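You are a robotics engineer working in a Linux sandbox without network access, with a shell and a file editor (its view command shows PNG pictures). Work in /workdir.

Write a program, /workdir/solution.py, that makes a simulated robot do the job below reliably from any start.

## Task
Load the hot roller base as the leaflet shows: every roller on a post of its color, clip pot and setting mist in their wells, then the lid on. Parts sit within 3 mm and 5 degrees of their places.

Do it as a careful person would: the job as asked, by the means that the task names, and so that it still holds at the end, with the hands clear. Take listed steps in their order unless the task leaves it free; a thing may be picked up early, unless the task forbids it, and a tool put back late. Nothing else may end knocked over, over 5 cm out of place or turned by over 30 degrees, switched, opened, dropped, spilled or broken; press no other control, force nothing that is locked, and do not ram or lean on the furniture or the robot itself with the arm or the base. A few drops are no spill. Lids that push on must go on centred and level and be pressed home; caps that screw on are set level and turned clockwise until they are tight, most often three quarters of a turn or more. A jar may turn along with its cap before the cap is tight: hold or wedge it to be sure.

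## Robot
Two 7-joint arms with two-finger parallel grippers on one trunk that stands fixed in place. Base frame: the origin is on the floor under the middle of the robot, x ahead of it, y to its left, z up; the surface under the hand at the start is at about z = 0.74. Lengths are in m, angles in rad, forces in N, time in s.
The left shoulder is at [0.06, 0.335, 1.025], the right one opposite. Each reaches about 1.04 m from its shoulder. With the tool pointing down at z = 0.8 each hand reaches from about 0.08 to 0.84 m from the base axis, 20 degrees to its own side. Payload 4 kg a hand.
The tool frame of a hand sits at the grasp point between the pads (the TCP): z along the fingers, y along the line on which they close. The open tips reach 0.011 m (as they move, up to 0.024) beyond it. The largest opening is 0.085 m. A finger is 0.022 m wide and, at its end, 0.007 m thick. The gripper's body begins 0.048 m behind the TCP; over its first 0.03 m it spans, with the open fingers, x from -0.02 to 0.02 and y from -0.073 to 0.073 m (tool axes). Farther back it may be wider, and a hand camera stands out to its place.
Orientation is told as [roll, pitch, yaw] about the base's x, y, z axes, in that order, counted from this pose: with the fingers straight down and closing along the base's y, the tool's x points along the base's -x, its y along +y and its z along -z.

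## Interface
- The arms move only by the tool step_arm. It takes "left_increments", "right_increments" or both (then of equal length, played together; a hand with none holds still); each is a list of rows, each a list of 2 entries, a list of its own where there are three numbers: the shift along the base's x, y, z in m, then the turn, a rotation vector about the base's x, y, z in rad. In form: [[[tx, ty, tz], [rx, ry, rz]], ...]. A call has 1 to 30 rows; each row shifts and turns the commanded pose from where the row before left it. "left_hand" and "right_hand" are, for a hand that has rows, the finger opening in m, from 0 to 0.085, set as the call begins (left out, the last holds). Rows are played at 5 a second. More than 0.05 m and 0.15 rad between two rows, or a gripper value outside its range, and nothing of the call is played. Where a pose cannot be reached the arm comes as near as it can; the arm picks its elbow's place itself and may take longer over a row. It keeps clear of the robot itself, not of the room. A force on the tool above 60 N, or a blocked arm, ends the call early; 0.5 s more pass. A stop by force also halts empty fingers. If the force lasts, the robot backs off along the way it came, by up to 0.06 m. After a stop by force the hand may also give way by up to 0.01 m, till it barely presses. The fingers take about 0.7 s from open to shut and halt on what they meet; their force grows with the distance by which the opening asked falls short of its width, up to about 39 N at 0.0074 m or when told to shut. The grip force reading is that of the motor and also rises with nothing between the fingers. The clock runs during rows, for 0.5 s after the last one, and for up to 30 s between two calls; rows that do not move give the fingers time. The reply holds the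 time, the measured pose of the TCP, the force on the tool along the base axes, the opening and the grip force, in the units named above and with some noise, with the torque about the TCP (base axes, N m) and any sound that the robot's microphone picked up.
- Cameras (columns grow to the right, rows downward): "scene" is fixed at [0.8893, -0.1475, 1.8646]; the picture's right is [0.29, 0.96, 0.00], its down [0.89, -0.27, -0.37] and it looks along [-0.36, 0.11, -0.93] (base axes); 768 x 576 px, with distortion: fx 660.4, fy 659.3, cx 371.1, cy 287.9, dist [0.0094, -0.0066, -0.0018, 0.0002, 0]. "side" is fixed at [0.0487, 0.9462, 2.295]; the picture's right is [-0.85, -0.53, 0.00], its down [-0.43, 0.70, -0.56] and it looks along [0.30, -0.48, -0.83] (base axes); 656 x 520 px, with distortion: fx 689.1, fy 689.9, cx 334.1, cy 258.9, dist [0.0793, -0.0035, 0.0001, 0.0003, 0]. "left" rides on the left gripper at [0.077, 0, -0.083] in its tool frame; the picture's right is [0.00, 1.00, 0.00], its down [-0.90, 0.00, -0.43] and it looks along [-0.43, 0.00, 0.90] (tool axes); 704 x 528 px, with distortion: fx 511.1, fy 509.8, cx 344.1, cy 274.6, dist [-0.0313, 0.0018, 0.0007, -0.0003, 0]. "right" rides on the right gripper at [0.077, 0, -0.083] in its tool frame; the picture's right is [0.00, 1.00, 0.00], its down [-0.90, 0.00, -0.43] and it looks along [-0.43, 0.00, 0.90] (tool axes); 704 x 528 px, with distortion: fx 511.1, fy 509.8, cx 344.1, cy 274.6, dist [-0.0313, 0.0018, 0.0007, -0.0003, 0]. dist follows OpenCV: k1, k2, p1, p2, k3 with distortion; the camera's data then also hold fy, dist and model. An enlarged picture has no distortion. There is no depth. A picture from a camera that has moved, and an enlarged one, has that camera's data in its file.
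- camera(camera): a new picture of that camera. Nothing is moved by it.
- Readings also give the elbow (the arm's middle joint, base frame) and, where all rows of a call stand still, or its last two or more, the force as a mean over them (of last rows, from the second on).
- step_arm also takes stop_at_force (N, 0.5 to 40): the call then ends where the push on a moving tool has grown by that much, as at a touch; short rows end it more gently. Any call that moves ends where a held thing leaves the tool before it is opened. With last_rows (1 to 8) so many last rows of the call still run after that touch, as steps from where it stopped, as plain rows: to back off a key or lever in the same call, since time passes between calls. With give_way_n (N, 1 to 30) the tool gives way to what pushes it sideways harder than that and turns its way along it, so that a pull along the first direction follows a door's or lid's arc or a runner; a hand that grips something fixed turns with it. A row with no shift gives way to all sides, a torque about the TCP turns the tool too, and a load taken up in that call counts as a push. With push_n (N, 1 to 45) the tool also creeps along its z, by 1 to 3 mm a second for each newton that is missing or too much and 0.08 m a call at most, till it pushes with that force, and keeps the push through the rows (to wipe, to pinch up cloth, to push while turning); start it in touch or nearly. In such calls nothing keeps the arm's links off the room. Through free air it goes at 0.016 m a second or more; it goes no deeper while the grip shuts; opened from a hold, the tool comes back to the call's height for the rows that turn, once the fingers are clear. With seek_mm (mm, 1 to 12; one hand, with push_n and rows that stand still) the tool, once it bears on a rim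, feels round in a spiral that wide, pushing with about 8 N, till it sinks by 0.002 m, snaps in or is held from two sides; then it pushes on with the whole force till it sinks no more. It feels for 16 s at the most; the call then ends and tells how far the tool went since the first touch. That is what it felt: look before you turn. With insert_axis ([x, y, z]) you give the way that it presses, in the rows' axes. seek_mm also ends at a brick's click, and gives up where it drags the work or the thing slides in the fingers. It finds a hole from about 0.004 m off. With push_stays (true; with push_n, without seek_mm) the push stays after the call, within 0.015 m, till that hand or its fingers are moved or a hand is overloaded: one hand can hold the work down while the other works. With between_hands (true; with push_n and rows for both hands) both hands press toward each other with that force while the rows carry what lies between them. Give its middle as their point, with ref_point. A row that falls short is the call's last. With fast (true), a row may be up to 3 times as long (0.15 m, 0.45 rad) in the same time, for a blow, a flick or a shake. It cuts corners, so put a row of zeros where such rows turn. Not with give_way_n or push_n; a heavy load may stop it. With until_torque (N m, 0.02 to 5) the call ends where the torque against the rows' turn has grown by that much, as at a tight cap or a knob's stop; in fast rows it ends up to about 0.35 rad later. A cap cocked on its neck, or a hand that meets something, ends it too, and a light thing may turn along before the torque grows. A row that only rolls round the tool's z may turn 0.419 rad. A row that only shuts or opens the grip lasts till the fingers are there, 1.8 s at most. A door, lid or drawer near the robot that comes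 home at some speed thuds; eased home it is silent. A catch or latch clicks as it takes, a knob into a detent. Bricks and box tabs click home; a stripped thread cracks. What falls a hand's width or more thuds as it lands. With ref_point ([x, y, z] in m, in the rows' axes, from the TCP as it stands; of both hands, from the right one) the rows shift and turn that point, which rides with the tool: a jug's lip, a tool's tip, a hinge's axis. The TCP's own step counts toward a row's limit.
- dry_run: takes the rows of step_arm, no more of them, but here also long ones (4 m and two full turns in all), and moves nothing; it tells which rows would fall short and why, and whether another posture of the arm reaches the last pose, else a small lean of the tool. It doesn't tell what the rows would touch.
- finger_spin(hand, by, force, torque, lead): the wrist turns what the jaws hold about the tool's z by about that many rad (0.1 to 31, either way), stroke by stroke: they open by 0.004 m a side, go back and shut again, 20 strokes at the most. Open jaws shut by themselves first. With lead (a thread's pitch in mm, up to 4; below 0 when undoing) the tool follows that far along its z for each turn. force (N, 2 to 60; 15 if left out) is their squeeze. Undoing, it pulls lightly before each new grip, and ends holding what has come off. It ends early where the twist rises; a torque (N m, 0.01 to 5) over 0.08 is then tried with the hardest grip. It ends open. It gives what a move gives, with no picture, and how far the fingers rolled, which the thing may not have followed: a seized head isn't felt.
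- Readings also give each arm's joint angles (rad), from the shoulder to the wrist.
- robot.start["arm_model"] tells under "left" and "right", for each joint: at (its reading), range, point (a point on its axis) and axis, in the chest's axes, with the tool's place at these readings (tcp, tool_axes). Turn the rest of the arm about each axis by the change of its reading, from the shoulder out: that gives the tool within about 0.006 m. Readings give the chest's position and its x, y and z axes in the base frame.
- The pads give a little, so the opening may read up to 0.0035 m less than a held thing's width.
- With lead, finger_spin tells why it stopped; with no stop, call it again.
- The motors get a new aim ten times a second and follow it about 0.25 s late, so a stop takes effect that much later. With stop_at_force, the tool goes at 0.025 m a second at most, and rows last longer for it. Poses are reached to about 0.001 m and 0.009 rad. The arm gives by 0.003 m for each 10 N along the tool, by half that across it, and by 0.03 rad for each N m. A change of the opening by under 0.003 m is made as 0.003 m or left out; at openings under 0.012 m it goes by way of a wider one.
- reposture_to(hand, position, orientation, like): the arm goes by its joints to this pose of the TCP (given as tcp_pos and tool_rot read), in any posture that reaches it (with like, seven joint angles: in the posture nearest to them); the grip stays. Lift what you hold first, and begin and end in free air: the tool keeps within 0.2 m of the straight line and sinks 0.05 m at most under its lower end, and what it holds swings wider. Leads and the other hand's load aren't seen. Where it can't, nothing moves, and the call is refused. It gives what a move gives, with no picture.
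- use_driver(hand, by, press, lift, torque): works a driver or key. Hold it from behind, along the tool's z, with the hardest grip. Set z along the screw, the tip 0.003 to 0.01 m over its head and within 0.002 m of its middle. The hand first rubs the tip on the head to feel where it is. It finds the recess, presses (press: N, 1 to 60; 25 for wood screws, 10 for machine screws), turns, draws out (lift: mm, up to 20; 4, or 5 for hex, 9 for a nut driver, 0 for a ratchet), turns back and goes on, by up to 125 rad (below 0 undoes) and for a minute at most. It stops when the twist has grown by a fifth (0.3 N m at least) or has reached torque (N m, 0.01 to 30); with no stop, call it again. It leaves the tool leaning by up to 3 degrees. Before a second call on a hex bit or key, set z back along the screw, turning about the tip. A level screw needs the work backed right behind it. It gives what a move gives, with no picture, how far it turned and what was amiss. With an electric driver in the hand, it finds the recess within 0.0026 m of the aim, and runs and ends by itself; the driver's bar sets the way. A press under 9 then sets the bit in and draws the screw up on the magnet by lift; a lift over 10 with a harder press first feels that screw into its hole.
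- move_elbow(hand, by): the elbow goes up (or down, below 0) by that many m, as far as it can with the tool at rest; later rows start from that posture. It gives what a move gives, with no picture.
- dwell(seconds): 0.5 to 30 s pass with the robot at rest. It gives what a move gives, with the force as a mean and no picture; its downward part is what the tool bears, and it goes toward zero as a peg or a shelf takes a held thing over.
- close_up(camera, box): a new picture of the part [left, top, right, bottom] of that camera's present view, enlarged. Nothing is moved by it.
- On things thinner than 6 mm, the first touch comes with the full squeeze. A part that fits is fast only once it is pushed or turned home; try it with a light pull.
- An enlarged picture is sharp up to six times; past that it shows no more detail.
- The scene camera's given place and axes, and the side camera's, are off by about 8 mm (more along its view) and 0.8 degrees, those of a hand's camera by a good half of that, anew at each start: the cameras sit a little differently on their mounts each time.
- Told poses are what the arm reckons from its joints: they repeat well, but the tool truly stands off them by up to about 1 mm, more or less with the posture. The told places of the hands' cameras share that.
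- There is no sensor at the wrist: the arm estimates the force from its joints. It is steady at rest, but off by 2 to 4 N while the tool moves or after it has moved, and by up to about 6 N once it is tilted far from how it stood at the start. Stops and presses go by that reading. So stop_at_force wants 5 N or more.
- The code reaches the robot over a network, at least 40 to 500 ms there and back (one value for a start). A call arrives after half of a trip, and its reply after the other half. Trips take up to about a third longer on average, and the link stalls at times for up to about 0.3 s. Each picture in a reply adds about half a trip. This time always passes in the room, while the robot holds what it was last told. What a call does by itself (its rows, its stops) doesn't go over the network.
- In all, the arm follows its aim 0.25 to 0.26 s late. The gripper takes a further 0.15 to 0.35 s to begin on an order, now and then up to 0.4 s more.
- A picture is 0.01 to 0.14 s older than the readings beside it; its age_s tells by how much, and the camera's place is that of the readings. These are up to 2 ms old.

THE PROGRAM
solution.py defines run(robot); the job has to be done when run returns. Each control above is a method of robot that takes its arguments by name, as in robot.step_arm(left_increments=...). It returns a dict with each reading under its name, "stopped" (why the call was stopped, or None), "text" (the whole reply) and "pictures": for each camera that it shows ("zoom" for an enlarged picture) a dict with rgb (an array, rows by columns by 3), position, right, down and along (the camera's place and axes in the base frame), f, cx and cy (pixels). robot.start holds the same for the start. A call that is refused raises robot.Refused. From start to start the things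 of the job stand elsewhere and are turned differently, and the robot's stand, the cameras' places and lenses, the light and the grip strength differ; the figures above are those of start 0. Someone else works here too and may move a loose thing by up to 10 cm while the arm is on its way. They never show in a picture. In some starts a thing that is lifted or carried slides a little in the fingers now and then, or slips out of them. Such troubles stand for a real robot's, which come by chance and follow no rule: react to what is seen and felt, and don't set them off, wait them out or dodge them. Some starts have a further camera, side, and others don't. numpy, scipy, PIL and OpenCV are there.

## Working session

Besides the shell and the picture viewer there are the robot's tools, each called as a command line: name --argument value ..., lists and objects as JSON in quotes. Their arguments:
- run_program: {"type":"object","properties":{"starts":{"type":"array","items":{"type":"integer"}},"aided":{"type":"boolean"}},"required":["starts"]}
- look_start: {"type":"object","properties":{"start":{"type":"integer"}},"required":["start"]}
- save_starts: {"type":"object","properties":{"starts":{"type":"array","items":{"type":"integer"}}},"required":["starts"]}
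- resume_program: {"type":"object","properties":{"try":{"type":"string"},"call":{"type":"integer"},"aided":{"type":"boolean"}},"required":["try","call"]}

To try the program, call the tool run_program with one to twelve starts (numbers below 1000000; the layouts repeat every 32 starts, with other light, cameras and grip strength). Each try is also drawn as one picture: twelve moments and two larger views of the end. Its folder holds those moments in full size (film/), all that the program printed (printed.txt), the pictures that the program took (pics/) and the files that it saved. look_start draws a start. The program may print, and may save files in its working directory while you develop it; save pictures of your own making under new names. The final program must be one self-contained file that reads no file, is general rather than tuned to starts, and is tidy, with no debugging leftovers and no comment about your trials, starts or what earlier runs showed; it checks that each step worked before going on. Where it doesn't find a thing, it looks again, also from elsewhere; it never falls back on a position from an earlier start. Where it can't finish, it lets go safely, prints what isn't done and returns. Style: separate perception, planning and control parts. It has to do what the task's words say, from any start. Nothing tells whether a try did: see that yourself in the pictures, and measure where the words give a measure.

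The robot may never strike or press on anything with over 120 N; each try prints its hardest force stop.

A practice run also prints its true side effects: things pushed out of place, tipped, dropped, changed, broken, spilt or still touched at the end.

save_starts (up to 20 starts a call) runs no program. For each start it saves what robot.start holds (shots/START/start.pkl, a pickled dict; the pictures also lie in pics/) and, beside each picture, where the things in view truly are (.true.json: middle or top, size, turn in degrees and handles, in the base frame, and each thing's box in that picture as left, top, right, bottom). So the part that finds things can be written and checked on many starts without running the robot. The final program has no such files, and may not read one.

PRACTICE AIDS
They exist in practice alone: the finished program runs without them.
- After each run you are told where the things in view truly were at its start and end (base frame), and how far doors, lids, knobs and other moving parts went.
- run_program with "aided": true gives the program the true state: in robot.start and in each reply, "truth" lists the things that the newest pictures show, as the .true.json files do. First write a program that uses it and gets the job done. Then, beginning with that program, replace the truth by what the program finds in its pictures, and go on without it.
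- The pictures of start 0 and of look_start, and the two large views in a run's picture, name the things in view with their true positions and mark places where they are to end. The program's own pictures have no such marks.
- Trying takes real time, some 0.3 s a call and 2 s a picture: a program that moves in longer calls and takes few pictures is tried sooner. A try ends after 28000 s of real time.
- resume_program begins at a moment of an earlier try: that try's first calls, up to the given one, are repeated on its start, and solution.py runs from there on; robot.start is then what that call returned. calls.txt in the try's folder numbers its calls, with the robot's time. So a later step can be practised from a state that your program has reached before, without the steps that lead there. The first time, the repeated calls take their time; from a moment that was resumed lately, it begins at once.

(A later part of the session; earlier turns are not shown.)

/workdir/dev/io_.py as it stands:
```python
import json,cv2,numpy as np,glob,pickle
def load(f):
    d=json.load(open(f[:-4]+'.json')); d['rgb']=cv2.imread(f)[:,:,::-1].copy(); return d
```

```bash
cd /workdir; sed -n 330,613p src/e_job.py; cat src/d_control.py
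```

```text
            view = self.look_from(pose)
            self.take_note(view)
            bare += list(find_bare_spots(view, scene.table + TRAY_FLOOR))
        return bare

    def choose_rescue(self, thing, bare):
        """The arm, the part, the grasp and the spots: for the part itself, or else for a neighbour in the way."""
        scene, arms = self.scene, self.both_arms()
        near = [other for other in scene.without(thing).things if np.linalg.norm(other.middle - thing.middle) < 0.09]
        near.sort(key=lambda other: np.linalg.norm(other.middle - thing.middle))
        for part, least_clearance in [(thing, -0.001), (thing, -0.004), *((other, -0.001) for other in near)]:
            away = [spot for spot in bare if part is thing or np.linalg.norm(spot - thing.middle) > 0.12]
            spots = choose_spots([arm.reach for arm in arms], scene, part.kind, away)
            for arm in arms:
                plan = plan_rescue(arm.reach, scene, part, spots, self.tried, least_clearance)
                if plan:
                    return arm, part, plan, spots
        raise Setback("the hand cannot get at a part")

    def reach_for_fallen(self, thing, plan):
        """Lower the open fingers round a fallen part."""
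        arm = self.arm
        room = np.clip(ROOM_TO_LEAVE + 2 * (plan.clearance - 0.001), 0.004, ROOM_TO_TAKE)
        self.go(plan.tool.shifted(way_out(plan.tool) * APPROACH + UP * 0.04), plan.width + room)
        shift = follow_fallen(self.look(), self.scene, thing)
        if shift is None:
            raise Setback("a fallen part has rolled on")
        thing.pose, tool = thing.pose.shifted(shift), plan.tool.shifted(shift)
        before = tool.shifted(way_out(tool) * APPROACH)
        blocked = arm.feel_to(before, TOUCH_FORCE) and arm.pose.p[2] > before.p[2] + 0.003
        if not blocked and arm.feel_to(tool, TOUCH_FORCE):
            # The fingers may come to rest on the tray's rim and still reach down to the part's middle.
            blocked = arm.pose.p[2] > tool.p[2] + 0.008
            arm.ease_off()
        if blocked:
            raise Setback("the fingers met something on the way down")

    # ---- rollers, pot and mist --------------------------------------------------------

    def put_in(self, kind):
        """Put one part of this kind into one of its slots."""
        scene = self.scene
        self.put_in_order(kind)
        if scene.open_slots(kind):
            slot = scene.next_slot(kind)
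            self.fetch(slot)
            self.insert(slot)

    def choose(self, slot, avoid):
        """The arm, the part and the grasp that suit the slot best."""
        scene = self.scene
        for arm in self.both_arms():
            plans = [(thing, plan_fetch(arm.reach, scene, thing, slot, avoid.get(thing, ())))
                     for thing in scene.loose(slot.kind)]
            plans = [(thing, plan) for thing, plan in plans if plan and plan.clearance > -0.002]
            if plans:
                return (arm, *max(plans, key=lambda item: item[1].merit))
        if scene.loose(slot.kind):
            self.rescue(scene.loose(slot.kind)[0])
        raise Setback("none was to be had where it stood")

    def fetch(self, slot):
        """Take a part for the slot, after a close look at it and at what stands round it."""
        scene, kind, avoid = self.scene, slot.kind, {}
        opening = 2 * kind.radius + ROOM_TO_TAKE
        for _ in range(8):
            arm, thing, plan = self.choose(slot, avoid)
            self.use(arm)
            top = thing.pose.p
            self.go(plan.tool.shifted(UP * (HOVER + kind.grip)), opening)
            if thing not in note_things(scene, self.look()):
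                if len(avoid.setdefault(thing, [])) > 1 and thing in scene.things:
                    scene.things.remove(thing)
                avoid[thing].append(tool_angles(arm.pose.R)[0])
                continue
            tool = plan.tool.shifted(thing.pose.p - top)
            clearance = Obstacles(scene, thing).clearance(tool.apply(hand_points(opening)))
            if (np.linalg.norm(thing.pose.p - top) < 0.008 and clearance > min(plan.clearance - 0.001, 0.003)
                    and self.reach_for(thing, tool)):
                break
        else:
            raise Setback("it is not where it was seen")
        scene.things.remove(thing)
        self.mishap = thing.middle
        self.close_on(kind, thing.pose, 2 * kind.radius)
        self.mishap = None
        self.measure_hold(track_held)

    def reach_for(self, thing, tool):
        """Lower the open fingers round an upright part. Returns whether it is still there."""
        arm, kind = self.arm, thing.kind
        arm.move(tool.shifted(UP * (kind.grip + 0.032)), step=0.02)
        top = track_top(self.look(), kind, thing.pose.p, 0.002)
        if top is None or np.linalg.norm(top - thing.pose.p) > 0.003:
            return False
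        if arm.feel_to(tool, TOUCH_FORCE) and arm.pose.p[2] > tool.p[2] + 0.003:
            raise Setback("the fingers met something on the way down")
        fit = track_held_top(self.look(), kind, thing.pose)
        if fit.support(0) < 0.5 or np.linalg.norm((fit.pose.p - thing.pose.p)[:2]) > 0.005:
            return False
        thing.pose = Pose(fit.pose.p)
        return True

    def measure_hold(self, track):
        view = self.arm.look()
        fit = track(view, self.load.kind, view.tool @ self.load.hold)
        if fit.support(0) < 0.5:
            raise Setback("it does not sit in the fingers as it should")
        self.load.hold = view.tool.inverse() @ fit.pose

    def measure_hold_aside(self, side):
        """Measure the hold beside the base, where no ring of its own colour lies behind the part."""
        arm, base = self.arm, self.scene.base
        place = base.apply([0.06 * side, 0.12 * np.sign(base.local(arm.reach.shoulder)[1]), 0])
        self.go(arm.reach.nearest(Pose([*place[:2], self.clear_height()], arm.pose.R)))
        self.measure_hold(track_held)

    def sight_slot(self, slot):
        """Bring the held part up to its slot and see that both are as thought. Returns the heading."""
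        arm, scene, kind = self.arm, self.scene, slot.kind
        base_confirmed = hold_confirmed = False
        for _ in range(6):
            hold, seat = self.load.hold, scene.base.apply(slot.seat)
            plan = plan_upright(arm.reach, Obstacles(scene, slot), kind, hold, seat, ROOM_TO_LEAVE)
            if plan is None or plan.clearance < -0.002:
                raise Setback("the hand has no room at its place")
            heading = tool_angles(plan.tool.R)[0]
            stand_off = turn(UP * heading) @ [-STAND_OFF, 0, carrying_height(scene.table, kind) - seat[2]]
            view = self.look_from(arm.reach.nearest(plan.tool.shifted(stand_off)))
            if not (self.follow_base(view) or base_confirmed):
                self.search_base()
                base_confirmed = np.linalg.norm(scene.base.apply(slot.seat) - seat) < 0.003
            elif not hold_confirmed and has_slid(arm.view_of(view.picture), kind, view.tool @ hold):
                self.measure_hold_aside(0)
                change = hold.inverse() @ self.load.hold
                hold_confirmed = np.linalg.norm(change.p) < 0.001 and change.lean < deg(2)
            else:
                return heading
        raise Setback("it will not stay put over its place")

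    def lower_into(self, slot, heading, offset):
        """Lower the held part onto its slot. Returns whether it went all the way in."""
        arm, scene, kind = self.arm, self.scene, slot.kind
        seat = scene.base.apply(slot.seat)
        depth = slot.entry + kind.height - slot.seat[2]
        tool = upright_tool(self.load.hold, seat + offset, heading)
        self.go(tool.shifted(UP * (carrying_height(scene.table, kind) - seat[2])))
        arm.settle(tool.shifted(UP * (depth + 0.007)))
        for force in (TOUCH_FORCE, SEATING_FORCE):
            arm.feel_to(tool.shifted(-UP * 0.004), force)
            self.measure_hold(track_held_top)
            tool = upright_tool(self.load.hold, seat + offset, heading)
            miss = (arm.pose @ self.load.hold).p - seat
            if np.linalg.norm(miss[:2]) > 0.0045 or miss[2] > depth - 0.004 and arm.force[2] > 4:
                break
            if miss[2] < 0.003:
                return not base_has_moved(self.look(), scene)
        return False

    def insert(self, slot):
        """Put the held part into its slot, let go once it is home, and see that it sits there."""
        arm, scene = self.arm, self.scene
        for attempt in range(4):
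            heading = self.sight_slot(slot)
            miss = turn(UP * (heading + self.misses * deg(137))) @ [0.002 * (attempt > 1), 0, 0]
            if self.lower_into(slot, heading, miss):
                break
            self.misses += 1
            self.measure_hold_aside((-1) ** attempt)
        else:
            raise Setback("it does not go in")
        self.let_go()
        scene.filled.add(slot)
        arm.rise(self.clear_height() + 0.01, step=0.025)
        if slot_is_filled(self.look(), scene.base, slot) is False:
            scene.filled.remove(slot)
            self.mishap = arm.pose.p
            raise Setback("it did not stay in its place")

    # ---- the lid ----------------------------------------------------------------------

    def search_lid(self):
        """Find the lid: level on the table, or however it has come to rest."""
        scene = self.scene
        height = scene.table + LID_HEIGHT
        for arm in self.both_arms():
            self.use(arm)
            for place in ([] if scene.lid is None else [scene.lid.p]) + search_places(arm.reach, height):
                view = self.look_at(place, 0.36)
                fit = find_lid(view, height)
                for guess in [] if fit else find_handles(view, height + 0.03)[:2]:
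                    views = self.look_round(guess.p - UP * 0.03, 0.35)
                    fit = views and locate_lid(views, view, guess)
                    if fit:
                        break
                if fit:
                    scene.lid = fit.pose
                    return
        raise Setback("it is not to be seen")

    def put_lid_on(self):
        scene = self.scene
        if scene.lid is not None:
            self.use(min(self.arms, key=lambda arm: np.linalg.norm(scene.lid.p - arm.reach.shoulder)))
        self.search_lid()
        for leeway in LID_LEEWAYS:
            if not lid_is_home(scene.base, scene.lid, leeway):
                self.fetch_lid()
                self.seat_lid()
            self.measure_lid()
            if lid_is_home(scene.base, scene.lid, leeway):
                self.lid_is_on = True
                return
        raise Setback("it does not sit in its place")

    def fetch_lid(self):
        scene = self.scene
        plans = ((arm, plan_lid(arm.reach, scene)) for arm in self.both_arms())
        arm, plan = next((item for item in plans if item[1]), (None, None))
        if plan is None:
            raise Setback("it is out of reach")
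        self.use(arm)
        grip, width = plan
        self.go((scene.lid @ grip).shifted(UP * 0.07), width + 0.02)
        fit = track_lid([self.look()], scene.lid, 0.003)
        if fit.support(0) < 0.5:
            raise Setback("it is not where it was seen")
        scene.lid = fit.pose
        tool = scene.lid @ grip
        arm.settle(tool.shifted(scene.lid.axis * 0.03))
        if arm.feel_to(tool, TOUCH_FORCE) and arm.pose.p[2] > tool.p[2] + 0.006:
            raise Setback("the fingers met something on the way down")
        self.close_on(None, scene.lid, width)

    def seat_lid(self):
        arm, scene, load = self.arm, self.scene, self.load
        for _ in range(4):
            place = plan_lid_place(arm.reach, scene, load.hold.inverse())
            if place is None:
                raise Setback("the base is out of reach")
            view = self.look_from((place @ load.hold.inverse()).shifted(UP * lid_lift(scene.table, place)))
            if not self.follow_base(view):
                self.search_base()
                continue
            for height in (0.045, 0.02):
                view = arm.look()
                load.hold = view.tool.inverse() @ track_held_lid(view, view.tool @ load.hold).pose
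                self.follow_base(view)
                place = min(lid_places(scene.base), key=place.angle_to)
                tool = place @ load.hold.inverse()
                if arm.feel_to(tool.shifted(UP * height), TOUCH_FORCE) and arm.force[2] > 4:
                    break
                arm.settle(tool.shifted(UP * height), angle=0.004)
            else:
                arm.feel_to(tool.shifted(-UP * 0.004), SEATING_FORCE)
            if arm.pose.p[2] - tool.p[2] < 0.004:
                break
        else:
            raise Setback("it does not go on")
        self.let_go()
        scene.lid = place
        arm.rise(arm.pose.p[2] + 0.06, step=0.02)

    def measure_lid(self):
        scene = self.scene
        fit = track_lid(self.look_round(scene.lid.p - UP * 0.04, 0.35) or [self.look_at(scene.lid.p, 0.30)],
                        scene.lid, 0.003, free_tilt=True)
        scene.lid = fit.pose
        if fit.support(0) < 0.5:
            raise Setback("it is not where it was put")


def run(robot):
    job = Job(robot)
    try:
        job.run()
    except Stuck as reason:
        print(f"Giving up: {reason}.")
    job.free_hand()
    try:
        job.park()
    except Setback as setback:
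        print(f"Parking: {setback}.")
    print("Not done: " + ", ".join(job.left_to_do()) if job.left_to_do() else "The base is loaded and the lid is on.")


# ======================================================================================
# Control
# ======================================================================================

TOOL_AT_ZERO = np.diag([-1.0, 1.0, -1.0])
SHOULDER_ON_CHEST = {"left": [0.06, 0.335, 0.0], "right": [0.06, -0.335, 0.0]}
STILL_ROW = [[0.0, 0.0, 0.0], [0.0, 0.0, 0.0]]
ROWS_PER_CALL = 30
SQUEEZE = 0.007
ARM_GIVE = 0.0003


class Setback(Exception):
    """A step went wrong in a way that another try may mend."""


class OutOfReach(Setback):
    """The arm came to rest short of a pose."""


class Stuck(Exception):
    """The job cannot go on."""


class Arm:
    """One arm with its gripper and its camera."""

    def __init__(self, robot, side):
        self.robot, self.side = robot, side
        chest = Pose(robot.start["chest position"], np.array(robot.start["chest axes"]).T)
        self.reach = Reach(chest.apply(SHOULDER_ON_CHEST[side]))
        self.mount, self.gains = np.zeros(6), np.ones(3, np.float32)
        self.trim = Pose([0, 0, 0])     # from the tool as read to the tool as the pictures place it
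        self.gripped = None             # width of what the fingers hold
        self._read(robot.start)

    def _read(self, reply):
        def reading(name):
            return np.array(reply[f"{self.side}_{name}"], float)

        axes = Rotation.from_euler("xyz", reading("tool_rot")).as_matrix() @ TOOL_AT_ZERO
        self.as_read = Pose(reading("tcp_pos"), axes)
        self.pose = self.as_read @ self.trim
        self.force, self.gap = reading("force"), float(reading("finger_gap"))
        self.joints = reading("joint angles")

    @property
    def wound_up(self):
        """Whether the arm has wandered so far from its best posture that a joint may come to its end."""
        return (abs(self.joints[2]) > 1.5
                or self.reach.is_plain(self.pose) and (abs(self.joints[4]) > 2.2 or abs(self.joints[6]) > 2.8))

    def _play(self, poses, rest=1, opening=None, force=None):
        """Go through poses a row apart and rest. Returns why the robot stopped early, if it did."""
        rows = [[(b.p - a.p).tolist(), Rotation.from_matrix(b.R @ a.R.T).as_rotvec().tolist()]
                for a, b in zip([self.pose] + poses, poses)] + [STILL_ROW] * rest
        options = {} if force is None else {"stop_at_force": force}
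        if opening is not None:
            options[f"{self.side}_hand"] = float(np.clip(opening, 0, FULL_OPENING))
        for first in range(0, len(rows), ROWS_PER_CALL):
            try:
                reply = self.robot.step_arm(**{f"{self.side}_increments": rows[first:first + ROWS_PER_CALL]}, **options)
            except self.robot.Refused as refusal:
                raise Setback(f"a move was refused: {refusal}") from None
            self._read(reply)
            self._check_grip(reply["stopped"] or "")
            if reply["stopped"]:
                return reply["stopped"]
        return None

    def _check_grip(self, stopped):
        if self.gripped is not None and ("left the tool" in stopped or self.gap < self.gripped - 0.0045):
            self.gripped = None
            raise Setback("it slipped out of the fingers")

    def _check_arrival(self, goal, stopped):
        if stopped:
            raise Setback(f"the {self.side} arm was stopped: {stopped}")
        if np.linalg.norm(self.pose.p - goal.p) > 0.012 or self.pose.angle_to(goal) > 0.08:
            raise OutOfReach(f"the {self.side} arm fell short of a pose")

    def move(self, goal, opening=None, step=ROW_SHIFT):
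        """Go straight to a pose through free air."""
        self._check_arrival(goal, self._play(self.reach.path(self.pose, goal, step), opening=opening))

    def swing_to(self, goal):
        """Go by the joints to a pose high in free air, if need be by way of a plain one. The elbow ends up."""
        middle = (self.pose.p + goal.p) / 2
        plain = self.reach.nearest(Pose(middle, tool_axes(self.reach.bearing(middle), PLUMB_TILT)))
        if not (self._reposture(goal) or self._reposture(plain) and self._reposture(goal)):
            self.move(goal)

    def _reposture(self, goal):
        """Returns whether the robot found a way."""
        try:
            reply = self.robot.reposture_to(
                hand=self.side, position=goal.p.tolist(), like=self.reach.posture(goal).tolist(),
                orientation=Rotation.from_matrix(goal.R @ TOOL_AT_ZERO).as_euler("xyz").tolist())
        except self.robot.Refused:
            return False
        self._read(reply)
        self._check_grip(reply["stopped"] or "")
        self._check_arrival(goal, reply["stopped"])
        return True

    def settle(self, goal, shift=0.0005, angle=0.007):
        """Go to a pose and trim what is left of the error."""
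        for _ in range(3):
            self.move(goal, step=0.02)
            if np.linalg.norm(self.pose.p - goal.p) < shift and self.pose.angle_to(goal) < angle:
                return

    def rise(self, height, step=ROW_SHIFT):
        if self.pose.p[2] < height - 0.003:
            self.move(self.reach.nearest(self.pose.at_height(height), 0.01), step=step)

    def travel(self, goal, height, opening=None):
        """Go up to this height, across, and down to the goal."""
        self.rise(height)
        above = self.reach.nearest(goal.at_height(max(height, goal.p[2])), 0.01)
        self.move(above, opening)
        if np.linalg.norm(above.p - goal.p) > 0.001:
            self.move(goal, step=0.025)

    def feel_to(self, goal, force):
        """Go slowly toward a pose until something pushes back. Returns whether it did."""
        touched = self._play(self.reach.path(self.pose, goal, 0.005), rest=0, force=force) is not None
        if not touched:
            self._check_arrival(goal, None)
        return touched

    def ease_off(self):
        """Take the push off what the hand has been pressed onto."""
        self._play([self.pose.shifted(UP * (0.0008 + ARM_GIVE * np.clip(self.force[2], 0, 15)))])

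    def grip(self, width):
        """Shut the fingers on a thing of this width."""
        self._play([], rest=5, opening=width - SQUEEZE)
        if not -0.004 < self.gap - width < 0.003:
            self.release(width + ROOM_TO_TAKE)
            raise Setback("the fingers did not close on it")
        self.gripped = width

    def release(self, opening):
        self.gripped = None
        for _ in range(3):
            self._play([], rest=4, opening=opening)
            if self.gap > min(opening, FULL_OPENING) - 0.003:
                return

    def look(self):
        view = self.view_of(self.robot.camera(camera=self.side)["pictures"][self.side])
        self.trim, self.pose = self.as_read.inverse() @ view.tool, view.tool
        return view

    def view_of(self, picture):
        return View(picture, self.mount, self.gains, self.gap)
```

```bash
cd /workdir; cat src/c_planning.py
```

```text
# ======================================================================================
# Planning
# ======================================================================================

UPPER_ARM, FOREARM, WRIST_BACK = 0.4208, 0.3143, 0.3095
WRIST_RANGE = (0.30, 0.712)                 # from the shoulder
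WRIST_AHEAD, WRIST_ACROSS = 0.11, 0.62      # of the shoulder
WRIST_ENDS = np.array([2.85, 1.97, 2.9])
HEADING_RANGE = deg(115)
TILT_RANGE = deg([-35, 78])
PLUMB_TILT = deg(25)        # the hand's camera then looks straight down
ROW_SHIFT, ROW_TURN = 0.04, 0.13
ROOM_TO_TAKE, ROOM_TO_LEAVE = 0.013, 0.008
AMPLE_CLEARANCE = 0.007
TALLEST = DECK_HEIGHT + LARGE.height
HEADROOM = 0.022
SWING_HEIGHT = 0.26         # over the table, for moves by the joints, whose way is only roughly known
APPROACH = 0.03


class Reach:
    """Which tool poses an arm can take, and how it gets from one to the next."""

    def __init__(self, shoulder):
        self.shoulder = shoulder
        self.side = np.sign(shoulder[1])

    def bearing(self, point):
        return np.arctan2(point[1] - self.shoulder[1], point[0] - self.shoulder[0])

    def headings(self, point, step=deg(5)):
        return self.bearing(point) + np.arange(-HEADING_RANGE, HEADING_RANGE + step / 2, step)

    def angles(self, tool):
        """Heading, tilt and roll, with the heading within half a turn of the arm's own direction."""
        heading, tilt, roll = tool_angles(tool.R)
        return np.array([wrap(heading, self.bearing(tool.p)), tilt, roll])

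    def twist(self, tool):
        return abs(self.angles(tool)[0] - self.bearing(tool.p))

    def wrist(self, tool):
        return tool.p - WRIST_BACK * tool.axis - self.shoulder

    def posture(self, tool):
        """The joint angles that take the tool to a pose with the elbow up and the wrist least twisted."""
        x, y, z = self.wrist(tool)
        square = x * x + y * y + z * z - UPPER_ARM ** 2 - FOREARM ** 2
        bend = np.arccos(np.clip(square / (2 * UPPER_ARM * FOREARM), -1, 1))
        slope = np.arctan2(np.hypot(x, y), z) - np.arctan2(np.sin(bend), UPPER_ARM / FOREARM + np.cos(bend))
        bearing = np.arctan2(y, x)
        hand = turn([0, -slope - bend, 0]) @ turn(-UP * bearing) @ tool.R * [-1, -1, 1]
        roll, spin = np.arctan2(hand[1, 2], hand[0, 2]), np.arctan2(hand[2, 1], -hand[2, 0])
        flex = np.arccos(np.clip(hand[2, 2], -1, 1))
        if abs(roll) + abs(spin) > np.pi:
            roll, flex, spin = wrap(roll + np.pi), -flex, wrap(spin + np.pi)
        return np.array([-self.side * bearing, slope, 0.0, bend, self.side * roll, flex, self.side * spin])

    def allows(self, tool, lift=0.0):
        """Whether the arm reaches a pose, and the one this much higher, clear of the trunk and the other arm."""
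        for pose in (tool, tool.shifted(UP * lift)):
            wrist = self.wrist(pose)
            if (not WRIST_RANGE[0] <= np.linalg.norm(wrist) <= WRIST_RANGE[1] or wrist[0] < WRIST_AHEAD
                    or self.side * wrist[1] < -WRIST_ACROSS or np.any(np.abs(self.posture(pose)[4:]) > WRIST_ENDS)):
                return False
        return True

    def strain(self, tool):
        """How near a pose takes the arm to its limits: 0 with every joint mid-way, 1 at a limit."""
        stretch = np.interp(np.linalg.norm(self.wrist(tool)), WRIST_RANGE, [-1, 1])
        return max(abs(stretch), *np.abs(self.posture(tool)[4:]) / WRIST_ENDS)

    def nearest(self, tool, slack=0.0):
        """The pose itself, or the nearest one at its height that the arm reaches."""
        wrist = self.wrist(tool)
        length = np.clip(np.linalg.norm(wrist), WRIST_RANGE[0] - slack, WRIST_RANGE[1] + slack)
        level = wrist * [1, 1, 0]
        return tool.shifted(unit(level) * np.sqrt(max(length ** 2 - wrist[2] ** 2, 0.01)) - level)

    def over(self, tool, height):
        """A pose at this height over a pose, leaning back no more than the wrist can bend up there."""
        heading, tilt, roll = tool_angles(tool.R)
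        for lean in np.arange(tilt, max(tilt, PLUMB_TILT) + 0.01, deg(5)):
            pose = self.nearest(Pose([*tool.p[:2], height], tool_axes(heading, lean, roll)))
            if self.posture(pose)[5] < WRIST_ENDS[1] - 0.05:
                break
        return pose

    def is_plain(self, tool):
        """Whether a pose is one of those between which straight moves keep the joints off their ends."""
        return self.twist(tool) < HEADING_RANGE + 0.1 and deg(-2) < self.angles(tool)[1] < deg(48)

    def goes_straight(self, start, goal):
        return (self.is_plain(start) and self.is_plain(goal)
                and abs(self.angles(goal)[0] - self.angles(start)[0]) < deg(170))

    def path(self, start, goal, step=ROW_SHIFT):
        """Poses a row apart along the straight way to the goal, bent where that is out of reach."""
        angles = tool_angles(start.R)
        change = wrap(tool_angles(goal.R) - angles)
        count = int(max(1, np.ceil(np.linalg.norm(goal.p - start.p) / step),
                        np.ceil(np.linalg.norm(change) / ROW_TURN)))
        while True:
            line = [Pose(start.p + share * (goal.p - start.p), tool_axes(*(angles + share * change)))
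                    for share in np.arange(1, count) / count]
            poses = [self.nearest(pose, 0.01) for pose in line] + [goal]
            if count > 200 or all(np.linalg.norm(a.p - b.p) < 0.048 and a.angle_to(b) < 0.145
                                  for a, b in zip([start] + poses, poses)):
                return poses
            count += 1 + count // 5


# ---- looking --------------------------------------------------------------------------

def looking_at(target, distance, heading, tilt):
    axes = tool_axes(heading, tilt)
    return Pose(target - axes @ CAMERA_IN_TOOL.apply([0, 0, distance]), axes)


def plan_look(reach, target, distance, heading=None):
    """A pose from which the camera sees the target, from as straight above as the arm reaches."""
    heading = reach.bearing(target) if heading is None else heading
    poses = [looking_at(target, distance, heading, tilt) for tilt in deg([25, 32, 18, 39, 46])]
    return next((pose for pose in poses if reach.allows(pose)), reach.nearest(poses[-1]))


def plan_calibration(reach, target, count=5):
    """Poses that look at the target from directions as unlike as the arm reaches."""
    poses = [looking_at(target, 0.31, reach.bearing(target) + heading, tilt)
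             for heading in deg([-60, -40, -20, 0, 20, 40, 60]) for tilt in deg([5, 15, 25, 35, 45, 55, 65])]
    poses = [pose for pose in poses if reach.allows(pose) and pose.p[2] > target[2] + 0.13]
    least_tilt = min(reach.angles(pose)[1] for pose in poses)
    poses = [pose for pose in poses if reach.angles(pose)[1] < least_tilt + deg(45)]
    chosen = [min(poses, key=lambda pose: reach.angles(pose)[0] + 3 * reach.angles(pose)[1])]
    while len(chosen) < count:
        chosen.append(max(poses, key=lambda pose: min(pose.angle_to(other) for other in chosen)))
    return sorted(chosen, key=lambda pose: reach.angles(pose)[0])


def plan_views(reach, scene, target, distance, count=3):
    """Poses that look at the target from places as far apart as the arm reaches."""
    poses = [looking_at(target, distance + farther, reach.bearing(target) + heading, tilt)
             for heading in deg([0, -30, 30, -60, 60, -90, 90]) for tilt in deg([-8, 5, 25, 42, 57])
             for farther in (0, 0.04)]
    poses = [pose for pose in poses if reach.allows(pose) and pose.p[0] < scene.back
             and pose.p[2] > scene.table + TALLEST + HEADROOM + 0.03]
    if len(poses) < count:
        return []
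    eyes = np.array([unit(pose.apply(CAMERA_IN_TOOL.p) - target) for pose in poses])
    apart = np.linalg.norm(eyes[:, None] - eyes, axis=-1)
    chosen = list(np.unravel_index(apart.argmax(), apart.shape))
    while len(chosen) < count:
        chosen.append(apart[chosen].min(0).argmax())
    return sorted((poses[index] for index in chosen), key=lambda pose: reach.angles(pose)[0])


def plan_room_views(reach, table):
    """Poses that look back at the near side of the table."""
    return [reach.nearest(looking_at(np.array([0.41, reach.side * y, table]), 0.44, 0.0, deg(10))) for y in (0.36, 0.0)]


def search_places(reach, level):
    """Points that together cover the table as far as an arm sees it, its own side first."""
    return [np.array([x, reach.side * y, level]) for x, y in
            ((0.54, 0.36), (0.74, 0.33), (0.60, 0.10), (0.62, 0.58), (0.40, 0.15), (0.42, 0.55),
             (0.80, 0.10), (0.52, -0.10))]


def parking(reach, table):
    place = np.array([0.46, reach.side * 0.60, table + SWING_HEIGHT])
    return Pose(place, tool_axes(reach.bearing(place), PLUMB_TILT))


# ---- room for the hand ----------------------------------------------------------------

def box_points(low, high, spacing=0.009):
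    axes = [np.linspace(a, b, 2 + int((b - a) / spacing)) for a, b in zip(low, high)]
    grid = np.stack(np.meshgrid(*axes), -1).reshape(-1, 3)
    return grid[np.any(np.isclose(grid, low) | np.isclose(grid, high), 1)]


PALM_POINTS = np.vstack([box_points((-0.02, -0.04, -0.075), (0.02, 0.04, -0.048)),
                         box_points((-0.056, -0.04, -0.125), (0.06, 0.04, -0.074), 0.014),
                         box_points((0.06, -0.025, -0.125), (0.102, 0.025, -0.070), 0.014),
                         *(column(0.056, z, z - 0.02) for z in np.arange(-0.14, -0.35, -0.04))])


@lru_cache
def hand_points(opening):
    slabs = finger_slabs(opening)
    layers = np.vstack([np.linspace(a, b, 1 + int((a[3] - b[3]) / 0.006), endpoint=False)
                        for a, b in zip(slabs, slabs[1:])] + [slabs[-1:]])
    fingers = [[share * half, side * y, z] for half, inner, outer, z in layers
               for share in (-1, -0.35, 0.35, 1) for y in (inner, outer) for side in (1, -1)]
    return np.vstack([fingers, PALM_POINTS])


class Obstacles:
    """All that stands on the table, as upright columns and blocks."""

    def __init__(self, scene, without=None):
        columns = scene.base_columns()
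        if isinstance(without, Slot):
            columns = columns[np.linalg.norm(columns[:, :2] - scene.base.apply(without.mouth)[:2], axis=1) > 0.01]
        self.columns = np.vstack([columns, scene.loose_columns(without), scene.clutter])
        self.blocks = [(scene.base, DECK_HALF), (scene.base.shifted(-UP * DECK_STEP), BASE_HALF)]
        if scene.lid is not None:
            self.blocks += [(scene.lid, HANDLE_HALF), (scene.lid.shifted(-UP * HANDLE_HEIGHT), LID_HALF)]
        self.table = scene.table

    def clearance(self, points, enough=0.02):
        """How far these points stay from everything, when they come straight down."""
        points = points[points[:, 2] < self.table + TALLEST + enough]
        if len(points) == 0:
            return enough
        low, high = points.min(0) - 0.03 - enough, points.max(0) + 0.03 + enough
        columns = self.columns[np.all((self.columns[:, :2] > low[:2]) & (self.columns[:, :2] < high[:2]), 1)]
        aside = np.hypot(points[:, :1] - columns[:, 0], points[:, 1:2] - columns[:, 1]) - columns[:, 3]
        gaps = [np.maximum(aside, points[:, 2:] - columns[:, 2]).min(initial=enough)]
        for pose, half in self.blocks:
            local = pose.local(points)
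            gaps.append(np.maximum((np.abs(local[:, :2]) - half).max(1), local[:, 2]).min())
        return min(gaps)


# ---- taking and placing round parts ---------------------------------------------------

@dataclass
class Plan:
    tool: Pose
    clearance: float
    merit: float
    width: float = None     # of what the fingers close on


def usual_hold(kind, tilt):
    """An upright part in the frame of a tool that holds it at this tilt."""
    return Pose(-UP * kind.grip, tool_axes(0, tilt)).inverse()


def standing_tilt(hold):
    """The tool's tilt at which a held part is upright."""
    return np.arctan2(hold.axis[0], -hold.axis[2])


def upright_tool(hold, top, heading):
    """The tool pose that stands a held part upright with its top at this point."""
    axes = tool_axes(heading, standing_tilt(hold), -np.arcsin(hold.axis[1]))
    return Pose(top - axes @ hold.p, axes)


def carrying_height(table, kind):
    """Where the top of a carried part has to be for its foot to pass over everything."""
    return table + TALLEST + HEADROOM + kind.height


def plan_upright(reach, obstacles, kind, hold, top, room, avoid=()):
    """The best heading at which to take or leave an upright part; None if none is in reach."""
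    points = hand_points(2 * kind.radius + room)
    lift = carrying_height(obstacles.table, kind) - top[2]
    plans = []
    for heading in reach.headings(top):
        tool = upright_tool(hold, top, heading)
        if reach.allows(tool, lift):
            clearance = obstacles.clearance(tool.apply(points))
            tried = sum(abs(wrap(heading - other)) < deg(30) for other in avoid)
            merit = min(clearance, AMPLE_CLEARANCE) - 0.0012 * abs(heading - reach.bearing(top)) - 0.004 * tried
            plans.append(Plan(tool, clearance, merit))
    return max(plans, key=lambda plan: plan.merit, default=None)


def plan_fetch(reach, scene, thing, slot, avoid=()):
    """How to take an upright part so that it can also be put into the slot."""
    kind, plans = thing.kind, []
    around_thing, around_slot = Obstacles(scene, thing), Obstacles(scene, slot)
    for tilt in deg([25, 18, 32, 10, 38, 2, 44]):
        hold = usual_hold(kind, tilt)
        take = plan_upright(reach, around_thing, kind, hold, thing.pose.p, ROOM_TO_TAKE, avoid)
        leave = take and plan_upright(reach, around_slot, kind, hold, scene.base.apply(slot.seat), ROOM_TO_LEAVE)
        if leave:
            plans.append(Plan(take.tool, min(take.clearance, leave.clearance),
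                              min(take.merit, leave.merit) - 0.005 * abs(tilt - PLUMB_TILT)))
            if plans[-1].clearance > 0.7 * AMPLE_CLEARANCE and not avoid:
                break
    return max(plans, key=lambda plan: plan.merit, default=None)


# ---- standing a fallen part up again --------------------------------------------------

def can_tilt(tilt):
    return TILT_RANGE[0] - 0.02 < tilt < TILT_RANGE[1]


def can_stand(hold):
    """Whether the hand can stand a part up without taking a new grip."""
    return abs(hold.axis[1]) < 0.5 and can_tilt(standing_tilt(hold))


def way_out(tool):
    """The steepest way up that leaves a part midway between the open pads."""
    return unit(UP - tool.R[2, 1] * tool.R[:, 1])


def grasps_of(thing, floor):
    """Tool poses that close across a part or on its ends, each with the width and the length of contact."""
    kind, pose = thing.kind, thing.pose
    ways = [(closing, 2 * kind.radius, np.linspace(kind.cap + 0.01, kind.height - 0.012, 3))
            for closing in spokes(32) @ pose.R.T]
    ways += [(side * pose.axis, kind.height, [kind.height / 2]) for side in (1, -1)]
    core = pose.apply(-np.outer(np.arange(kind.cap + 0.002, kind.height - 0.001, 0.002), UP))
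    for closing, width, depths in ways:
        if abs(closing[2]) > np.sin(deg(24)):
            continue
        tip, points = finger_reach(width), hand_points(width + 0.004)
        for tilt in deg(np.arange(-35, 66, 5)):
            axes = tool_axes(np.arctan2(closing[0], -closing[1]), tilt, -np.arcsin(closing[2]))
            lowest = (points @ axes[2]).min()
            for depth in depths:
                tool = Pose(pose.apply(-UP * depth) - (tip - 0.012) * axes[:, 2], axes)
                tool = tool.shifted(way_out(tool) * max(floor + 0.002 - tool.p[2] - lowest, 0) / way_out(tool)[2])
                x, _, z = tool.local(core).T
                contact = 0.002 * np.sum((np.abs(x) < 0.011) & (z < tip - 0.003) & (z > tip - 0.035))
                if contact > 0.011 and tool.local(part_hull(kind, pose))[:, 2].min() > -0.044:
                    yield tool, width, contact


def set_down_poses(reach, load, spots):
    """Tool poses that put a load on one of the spots: upright if the grip allows it, else lying."""
    hold, upright = load.hold, can_stand(load.hold)
    if abs(hold.axis[1]) > 0.5:
        tilts, hand = [PLUMB_TILT, 0.0], hand_points(FULL_OPENING)
    else:
        tilts = [tilt for tilt in wrap(standing_tilt(hold) - deg([0] if upright else [90, -90])) if can_tilt(tilt)]
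        hand = hand_points(2 * load.kind.radius + ROOM_TO_TAKE)
    for tilt, heading in product(tilts, deg(np.arange(0, 360, 12))):
        tool = upright_tool(hold, np.zeros(3), heading) if upright else Pose([0, 0, 0], tool_axes(heading, tilt))
        hull = load.hull(tool)
        drop = max(hull[:, 2].min() - tool.apply(hand)[:, 2].min(), 0)
        if drop <= (0 if upright else 0.012):
            tool = tool.shifted([*-hull.mean(0)[:2], drop - hull[:, 2].min()])
            for placed in (tool.shifted(spot) for spot in spots):
                if reach.allows(placed, 0.16):
                    yield placed, np.vstack([placed.apply(hand), load.hull(placed)])


def next_grasps(kind, pose):
    """About how the hand takes a lying part in order to stand it up, should it turn a little meanwhile."""
    heading = np.arctan2(pose.axis[1], pose.axis[0])
    return [Pose(pose.apply(-UP * kind.height / 3) + UP * 0.01, tool_axes(heading + more, deg(-25)))
            for more in deg([0, -15, 15])]


def plan_set_down(reach, scene, load, spots):
    """How to put a part on one of the spots: upright, or else lying so that the next grip can stand it up."""
    obstacles, kind = Obstacles(scene), load.kind
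    options = sorted(set_down_poses(reach, load, spots), key=lambda option: reach.strain(option[0]))
    plans = []
    for tool, points in options:
        if not can_stand(load.hold):
            grasps = next_grasps(kind, tool @ load.hold)
            if not all(reach.allows(grasp, 0.16) for grasp in grasps):
                continue
            points = np.vstack([points, grasps[0].apply(hand_points(2 * kind.radius + ROOM_TO_TAKE))])
        clearance = obstacles.clearance(points)
        if clearance > 0.004 and scene.before_leaflet(points):
            plans.append(Plan(tool, clearance, clearance))
            if clearance > 0.015:
                break
    return max(plans, key=lambda plan: plan.merit, default=None)


def choose_spots(reaches, scene, kind, bare, count=20):
    """Of the bare spots, a spread of those that have room round them and from which a part can go on to the base."""
    obstacles, slot = Obstacles(scene), scene.next_slot(kind)
    rooms = [(obstacles.clearance(spot[None], 0.1), spot) for spot in bare
             if 0.39 < spot[0] < scene.back - 0.05 and abs(spot[1]) < 0.52]
    spread, spots = [], []
    for room, spot in sorted(rooms, key=lambda item: -item[0]):
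        if room > 0.04 and len(spots) < count and all(np.linalg.norm(spot - other) > 0.04 for other in spread):
            spread.append(spot)
            standing = Thing(kind, Pose(spot + UP * kind.height))
            if slot is None or any(plan_fetch(reach, replace(scene, things=[]), standing, slot) for reach in reaches):
                spots.append(spot)
    return spots


def plan_rescue(reach, scene, thing, spots, avoid, least_clearance):
    """How to take a fallen part so that it can be put down on one of the spots; None if there is no way."""
    obstacles, floor, plans = Obstacles(scene, thing), scene.floor(thing.middle), []
    rear = part_hull(thing.kind, thing.pose)[:, 0].max() + 0.01
    for tool, width, contact in grasps_of(thing, floor):
        points = tool.apply(hand_points(width + ROOM_TO_LEAVE))
        if not (reach.allows(tool, 0.16) and scene.before_leaflet(points, rear)):
            continue
        points[:, 2] = np.maximum(points[:, 2], floor + AMPLE_CLEARANCE)
        clearance = min(obstacles.clearance(points + way_out(tool) * back) for back in (0, APPROACH))
        hold = tool.inverse() @ thing.pose
        _, tilt, roll = tool_angles(tool.R)
        effort = abs(tilt) + 2 * abs(roll) + (abs(standing_tilt(hold)) * 1.2 if can_stand(hold) else 3.0)
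        tried = sum(tool.angle_to(other) < deg(20) and np.linalg.norm(tool.p - other.p) < 0.012 for other in avoid)
        merit = min(clearance, AMPLE_CLEARANCE) + 0.1 * min(contact, 0.022) - 0.003 * effort - 0.005 * tried
        plans.append(Plan(tool, clearance, merit - 0.02 * hold.p @ hold.axis, width))
    failed = []
    for plan in sorted((plan for plan in plans if plan.clearance > least_clearance), key=lambda plan: -plan.merit):
        load = Load(thing.kind, plan.tool.inverse() @ thing.pose, thing.pose)
        if not any(load.hold.axis @ axis > np.cos(deg(8)) for axis in failed):
            if plan_set_down(reach, scene.without(thing), load, spots):
                return plan
            failed.append(load.hold.axis)
    return None


# ---- the lid --------------------------------------------------------------------------

def lid_places(base):
    """The lid fits either way round."""
    return [base @ LID_ON_BASE @ Pose.level([0, 0, 0], yaw) for yaw in (0, np.pi)]


def lid_lift(table, lid):
    return table + TALLEST + HEADROOM + LID_HEIGHT - lid.p[2]


def lid_grip(quarter_turns, tilt):
    """A tool on the lid's handle, in the lid's frame, and the handle's width between its pads."""
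    axes = tool_axes(quarter_turns * np.pi / 2, tilt)
    width = 2 * HANDLE_HALF[1 - quarter_turns % 2]
    tip = finger_reach(width)
    depth = tip * np.cos(tilt) + 0.011 * abs(np.sin(tilt))
    return Pose(-(tip - 0.008) * axes[:, 2] * [1, 1, 0] + UP * (depth - HANDLE_HEIGHT + 0.002), axes), width


def plan_lid_place(reach, scene, grip):
    """Of the lid's places, the one that this grip reaches best, or None."""
    places = [place for place in lid_places(scene.base) if reach.twist(place @ grip) <= HEADING_RANGE
              and reach.allows(place @ grip, lid_lift(scene.table, place))]
    return min(places, key=lambda place: reach.twist(place @ grip), default=None)


def plan_lid(reach, scene):
    """A grip that reaches the lid both where it is and on the base, with its width, or None."""
    options = []
    for quarter_turns in range(4):
        for tilt in deg(np.arange(-15, 50, 5)):
            grip, width = lid_grip(quarter_turns, tilt)
            tool = scene.lid @ grip
            if (reach.twist(tool) <= HEADING_RANGE and reach.allows(tool, lid_lift(scene.table, scene.lid))
                    and plan_lid_place(reach, scene, grip)):
                cost = abs(tilt - deg(20)) + 0.6 * (quarter_turns % 2) + 0.1 * reach.twist(tool)
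                options.append((cost, grip, width))
    return min(options, key=lambda option: option[0])[1:] if options else None


def lid_is_home(base, lid, leeway):
    local = (base @ LID_ON_BASE).inverse() @ lid
    return (np.linalg.norm(local.p[:2]) < leeway and local.p[2] < 0.004
            and abs(wrap(local.yaw, 0, np.pi)) < deg(2) and local.lean < deg(2.5))
```

```bash
cd /workdir; cat dev/lib.py; ls dev; cat dev/show.py 2>/dev/null || cat show.py; cat dev/h7.py; ls runs | tail -15; ls runs/025_start26 | head; ls runs/025_start26/pics | tail -20
```

```text
import sys,os,glob,json,pickle,time
sys.path.insert(0,'/workdir/dev')
src=''.join(open(f).read() for f in sorted(glob.glob('/workdir/src/[a-e]_*.py')))
open('/tmp/core_mod.py','w').write(src); sys.path.insert(0,'/tmp')
from core_mod import *
from io_ import load
def mkview(f,mount=np.zeros(6),gains=np.ones(3,np.float32),opening=0.085):
    return View(load(f),mount,gains,opening)
def pics(run,cam): return [f for f in sorted(glob.glob(f'/workdir/runs/{run}/pics/*_{cam}.png')) if '/000_' not in f]
def truth(s):
    th={}
    for f in glob.glob(f'/workdir/shots/{s%32}/pics/*.true.json'):
        for t in json.load(open(f))['things']: th[(t['name'],tuple(t['centre']))]=t
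    return list(th.values())
def draw(view,pose,outline,im=None,col=(0,255,0)):
    im=np.clip(view.rgb[:,:,::-1],0,255).astype(np.uint8).copy() if im is None else im
    for e in outline(pose.local(view.pose.p)):
        for u,v in view.project(pose.apply(e.points)): cv2.circle(im,(int(round(u)),int(round(v))),1,col,-1)
    return im
def sheet(ims,cols,out='/workdir/dev/t.png',s=1.0):
    ims=[cv2.resize(i,None,fx=s,fy=s,interpolation=cv2.INTER_AREA) for i in ims]
    while len(ims)%cols: ims.append(ims[0]*0)
    cv2.imwrite(out,np.vstack([np.hstack(ims[i:i+cols]) for i in range(0,len(ims),cols)]))
def picmap(run):
    d='/workdir/runs/'+run
    calls=[int(l.split()[0]) for l in open(d+'/calls.txt') if l.strip().endswith('camera')]
    fs=[f for f in sorted(glob.glob(d+'/pics/*.png'),key=lambda f:int(os.path.basename(f).split('_')[0])) if '/000_' not in f]
    return dict(zip(calls,fs))
import re
def parse(run):
    """yield dict per camera call: n, side, mount, gains, gap, lines"""
    d='/workdir/runs/'+run; M=picmap(run)
    mount={'left':np.zeros(6),'right':np.zeros(6)}; gains={s:np.ones(3,np.float32) for s in mount}; gap={'left':0.085,'right':0.085}
    out={}; side=None
    for l in open(d+'/log.txt'):
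        m=re.match(r'\[\s*(\d+)\s+([\d.]+)\] (.*)',l)
        if not m: continue
        n,txt=int(m[1]),m[3]
        if txt.startswith('camera'):
            side=txt.split()[1]
            if n in M: out[n]=dict(n=n,side=side,mount=mount[side],gains=gains[side],gap=gap[side],lines=[],file=M[n],run=run)
        elif txt[:2] in('l ','r '):
            g=re.search(r'gap ([\d.]+)',txt)
            if g: gap['left' if txt[0]=='l' else 'right']=float(g[1])
        else:
            t=txt.strip()
            if t.startswith('white_balance'): gains[side]=np.float32(re.search(r'\((.*?)\)',t)[1].split())
            if t.startswith('solve_mount'): mount[side]=np.array(re.search(r'\((.*?)\)',t)[1].split(),float)/1000
            if n in out: out[n]['lines'].append(t)
    return out
def vw(c): return mkview(c['file'],c['mount'],c['gains'],c['gap'])
def nums(t,i=0): return np.array(re.findall(r'\(([-\d. ]+)\)',t)[i].split(),float)
KIND={k.name:k for k in KINDS}
def calib(run, side):
    """mount, gains, base from a run's own calibration pictures"""
    f=f'/tmp/calib_{run}_{side}.pkl'
    if os.path.exists(f): return pickle.load(open(f,'rb'))
    fs=pics(run,side)[:7]; P=[load(x) for x in fs]; g=white_balance(P[1:6]); sc=Scene(); found=[]
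    for p in P[:6]:
        v=View(p,np.zeros(6),g,0.085); fit=find_base(v,sc,True)
        if fit and fit.hits.sum()>150: found.append((v,fit.pose))
    m,b,e=solve_mount(*zip(*found)); r=(m,g,(b.p,b.R)); pickle.dump(r,open(f,'wb')); return r
def marks(v,pose,outline,reach=0.0006,gain=1.0):
    im=np.clip(v.rgb[:,:,::-1]*gain,0,255).astype(np.uint8).copy()
    for e in outline(pose.local(v.pose.p)):
        if not len(e.points): continue
        pts,nr,px,good=find_edge(v,pose,e,reach)
        for (u,w),q,g in zip(v.project(pose.apply(pts)),px,good):
            cv2.circle(im,(int(round(u)),int(round(w))),1,(0,255,0) if g else (0,0,255),-1)
    return im
b1.py
b2.py
b3.py
b4.py
b5.py
ba.py
c1.py
cam0.py
cols.py
devtail.py
drophook.py
ed.py
ev.sh
fitbase.py
h1.py
h2.py
h3.py
h4.py
h5.py
h6.py
h7.py
io_.py
l1.py
l2.py
l3.py
lg.sh
lib.py
lidhook.py
lidstat.py
m0.npy
m1.png
m2.png
m2.py
m3.png
meas.py
mini.py
mklid.py
mont.py
p1.py
panel.py
prof.py
r1.py
r2.py
rect.py
rect2.py
s1.py
s2.py
s3.py
seathook.py
show.py
swinghook.py
t.png
t1.py
t2.png
t2.py
t3.py
t4.py
t5.py
t6.py
t7.py
t8.py
tile.py
unused.py
w1.py
w2.py
w3.py
w4.py
z.py
import sys; sys.path.insert(0,'/workdir/dev')
from lib import *
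ims=[]; run=None; S=0.7; cols=3
for a in sys.argv[1:]:
    if a.startswith('s='): S=float(a[2:])
    elif a.startswith('c='): cols=int(a[2:])
    elif '_' in a: run=a; M=picmap(a)
    else:
        im=cv2.imread(M[int(a)]); cv2.putText(im,f'{run}:{a}',(5,22),0,0.8,(0,255,255),2); ims.append(im)
sheet(ims,min(cols,len(ims)),s=S)
import sys; sys.path.insert(0,'/workdir/dev')
from lib import *
ims=[]
for a in sys.argv[1:]:
    run,n=a.split(':'); C=parse(run); c=C[int(n)]; v=vw(c)
    l=[x for x in c['lines'] if x.startswith('track_held_top')][0]
    kind=[k for k in KINDS if k.name in l][0]
    pose=Pose(nums(l,0)/1000)
    f=track_held_top(v,kind,pose); print(a,f.pose.p*1000,f.hits,f.seen,f.spread*1000)
    im=np.clip(v.rgb[:,:,::-1],0,255).astype(np.uint8).copy()
    for e in top_outline(kind,kind.mark)(f.pose.local(v.pose.p)):
        pts,nr,px,good=find_edge(v,f.pose,e,0.0006)
        for (u,w),g in zip(v.project(f.pose.apply(pts)),good): cv2.circle(im,(int(round(u)),int(round(w))),1,(0,255,0) if g else (0,0,255),-1)
    ims.append(im)
sheet(ims,2,s=1.0)
024_start20
024_start48
024_start49
024_start51
025_start21
025_start22
025_start23
025_start24
025_start25
025_start26
025_start27
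025_start28
025_start29
025_start30
025_start31
calls.txt
film
film.png
pics
printed.txt
solution.py
753_left.json
753_left.png
755_left.json
755_left.png
759_left.json
759_left.png
761_left.json
761_left.png
765_left.json
765_left.png
767_left.json
767_left.png
771_left.json
771_left.png
773_left.json
773_left.png
777_left.json
777_left.png
779_left.json
779_left.png
```

```bash
cd /workdir; python3 dev/show.py 025_start28 334 336 340 343 352 364 s=0.75 c=3; cp dev/t.png dev/t2.png; python3 dev/show.py 025_start26 388 390 392 396 398 400 s=0.75 c=3 2>&1 | tail -1; sed -n 330,370p runs/025_start28/calls.txt | cut -c1-100 | paste - - - ; sed -n 384,402p runs/025_start26/calls.txt | paste - - -
```

```text
KeyError: 388
330 587.0 s step_arm	331 587.4 s camera	332 589.9 s step_arm
333 592.1 s step_arm	334 592.6 s camera	335 596.6 s step_arm
336 597.0 s camera	337 598.8 s step_arm	338 600.7 s step_arm
339 602.5 s step_arm	340 603.0 s camera	341 604.9 s step_arm
342 607.0 s step_arm	343 607.4 s camera	344 609.0 s step_arm
345 611.2 s step_arm	346 611.6 s camera	347 613.4 s step_arm
348 615.3 s step_arm	349 616.6 s step_arm	350 617.9 s step_arm
351 619.8 s step_arm	352 620.2 s camera	353 622.2 s step_arm
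354 624.6 s step_arm	355 624.9 s camera	356 626.5 s step_arm
357 629.0 s step_arm	358 629.4 s camera	359 631.2 s step_arm
360 633.1 s step_arm	361 634.4 s step_arm	362 635.8 s step_arm
363 638.0 s step_arm	364 638.5 s camera	365 640.4 s step_arm
366 640.8 s camera	367 642.7 s step_arm	368 644.9 s step_arm
369 645.3 s camera	370 646.8 s step_arm	
384 676.3 s step_arm	385 683.6 s reposture_to	386 685.3 s step_arm
387 685.7 s camera	388 689.2 s step_arm	389 690.7 s step_arm
390 691.1 s camera	391 693.0 s step_arm	392 693.5 s camera
393 695.1 s step_arm	394 696.4 s step_arm	395 697.9 s step_arm
396 698.3 s camera	397 700.2 s step_arm	398 700.6 s camera
399 702.3 s step_arm	400 703.5 s step_arm	401 705.1 s step_arm
402 705.5 s camera		
```

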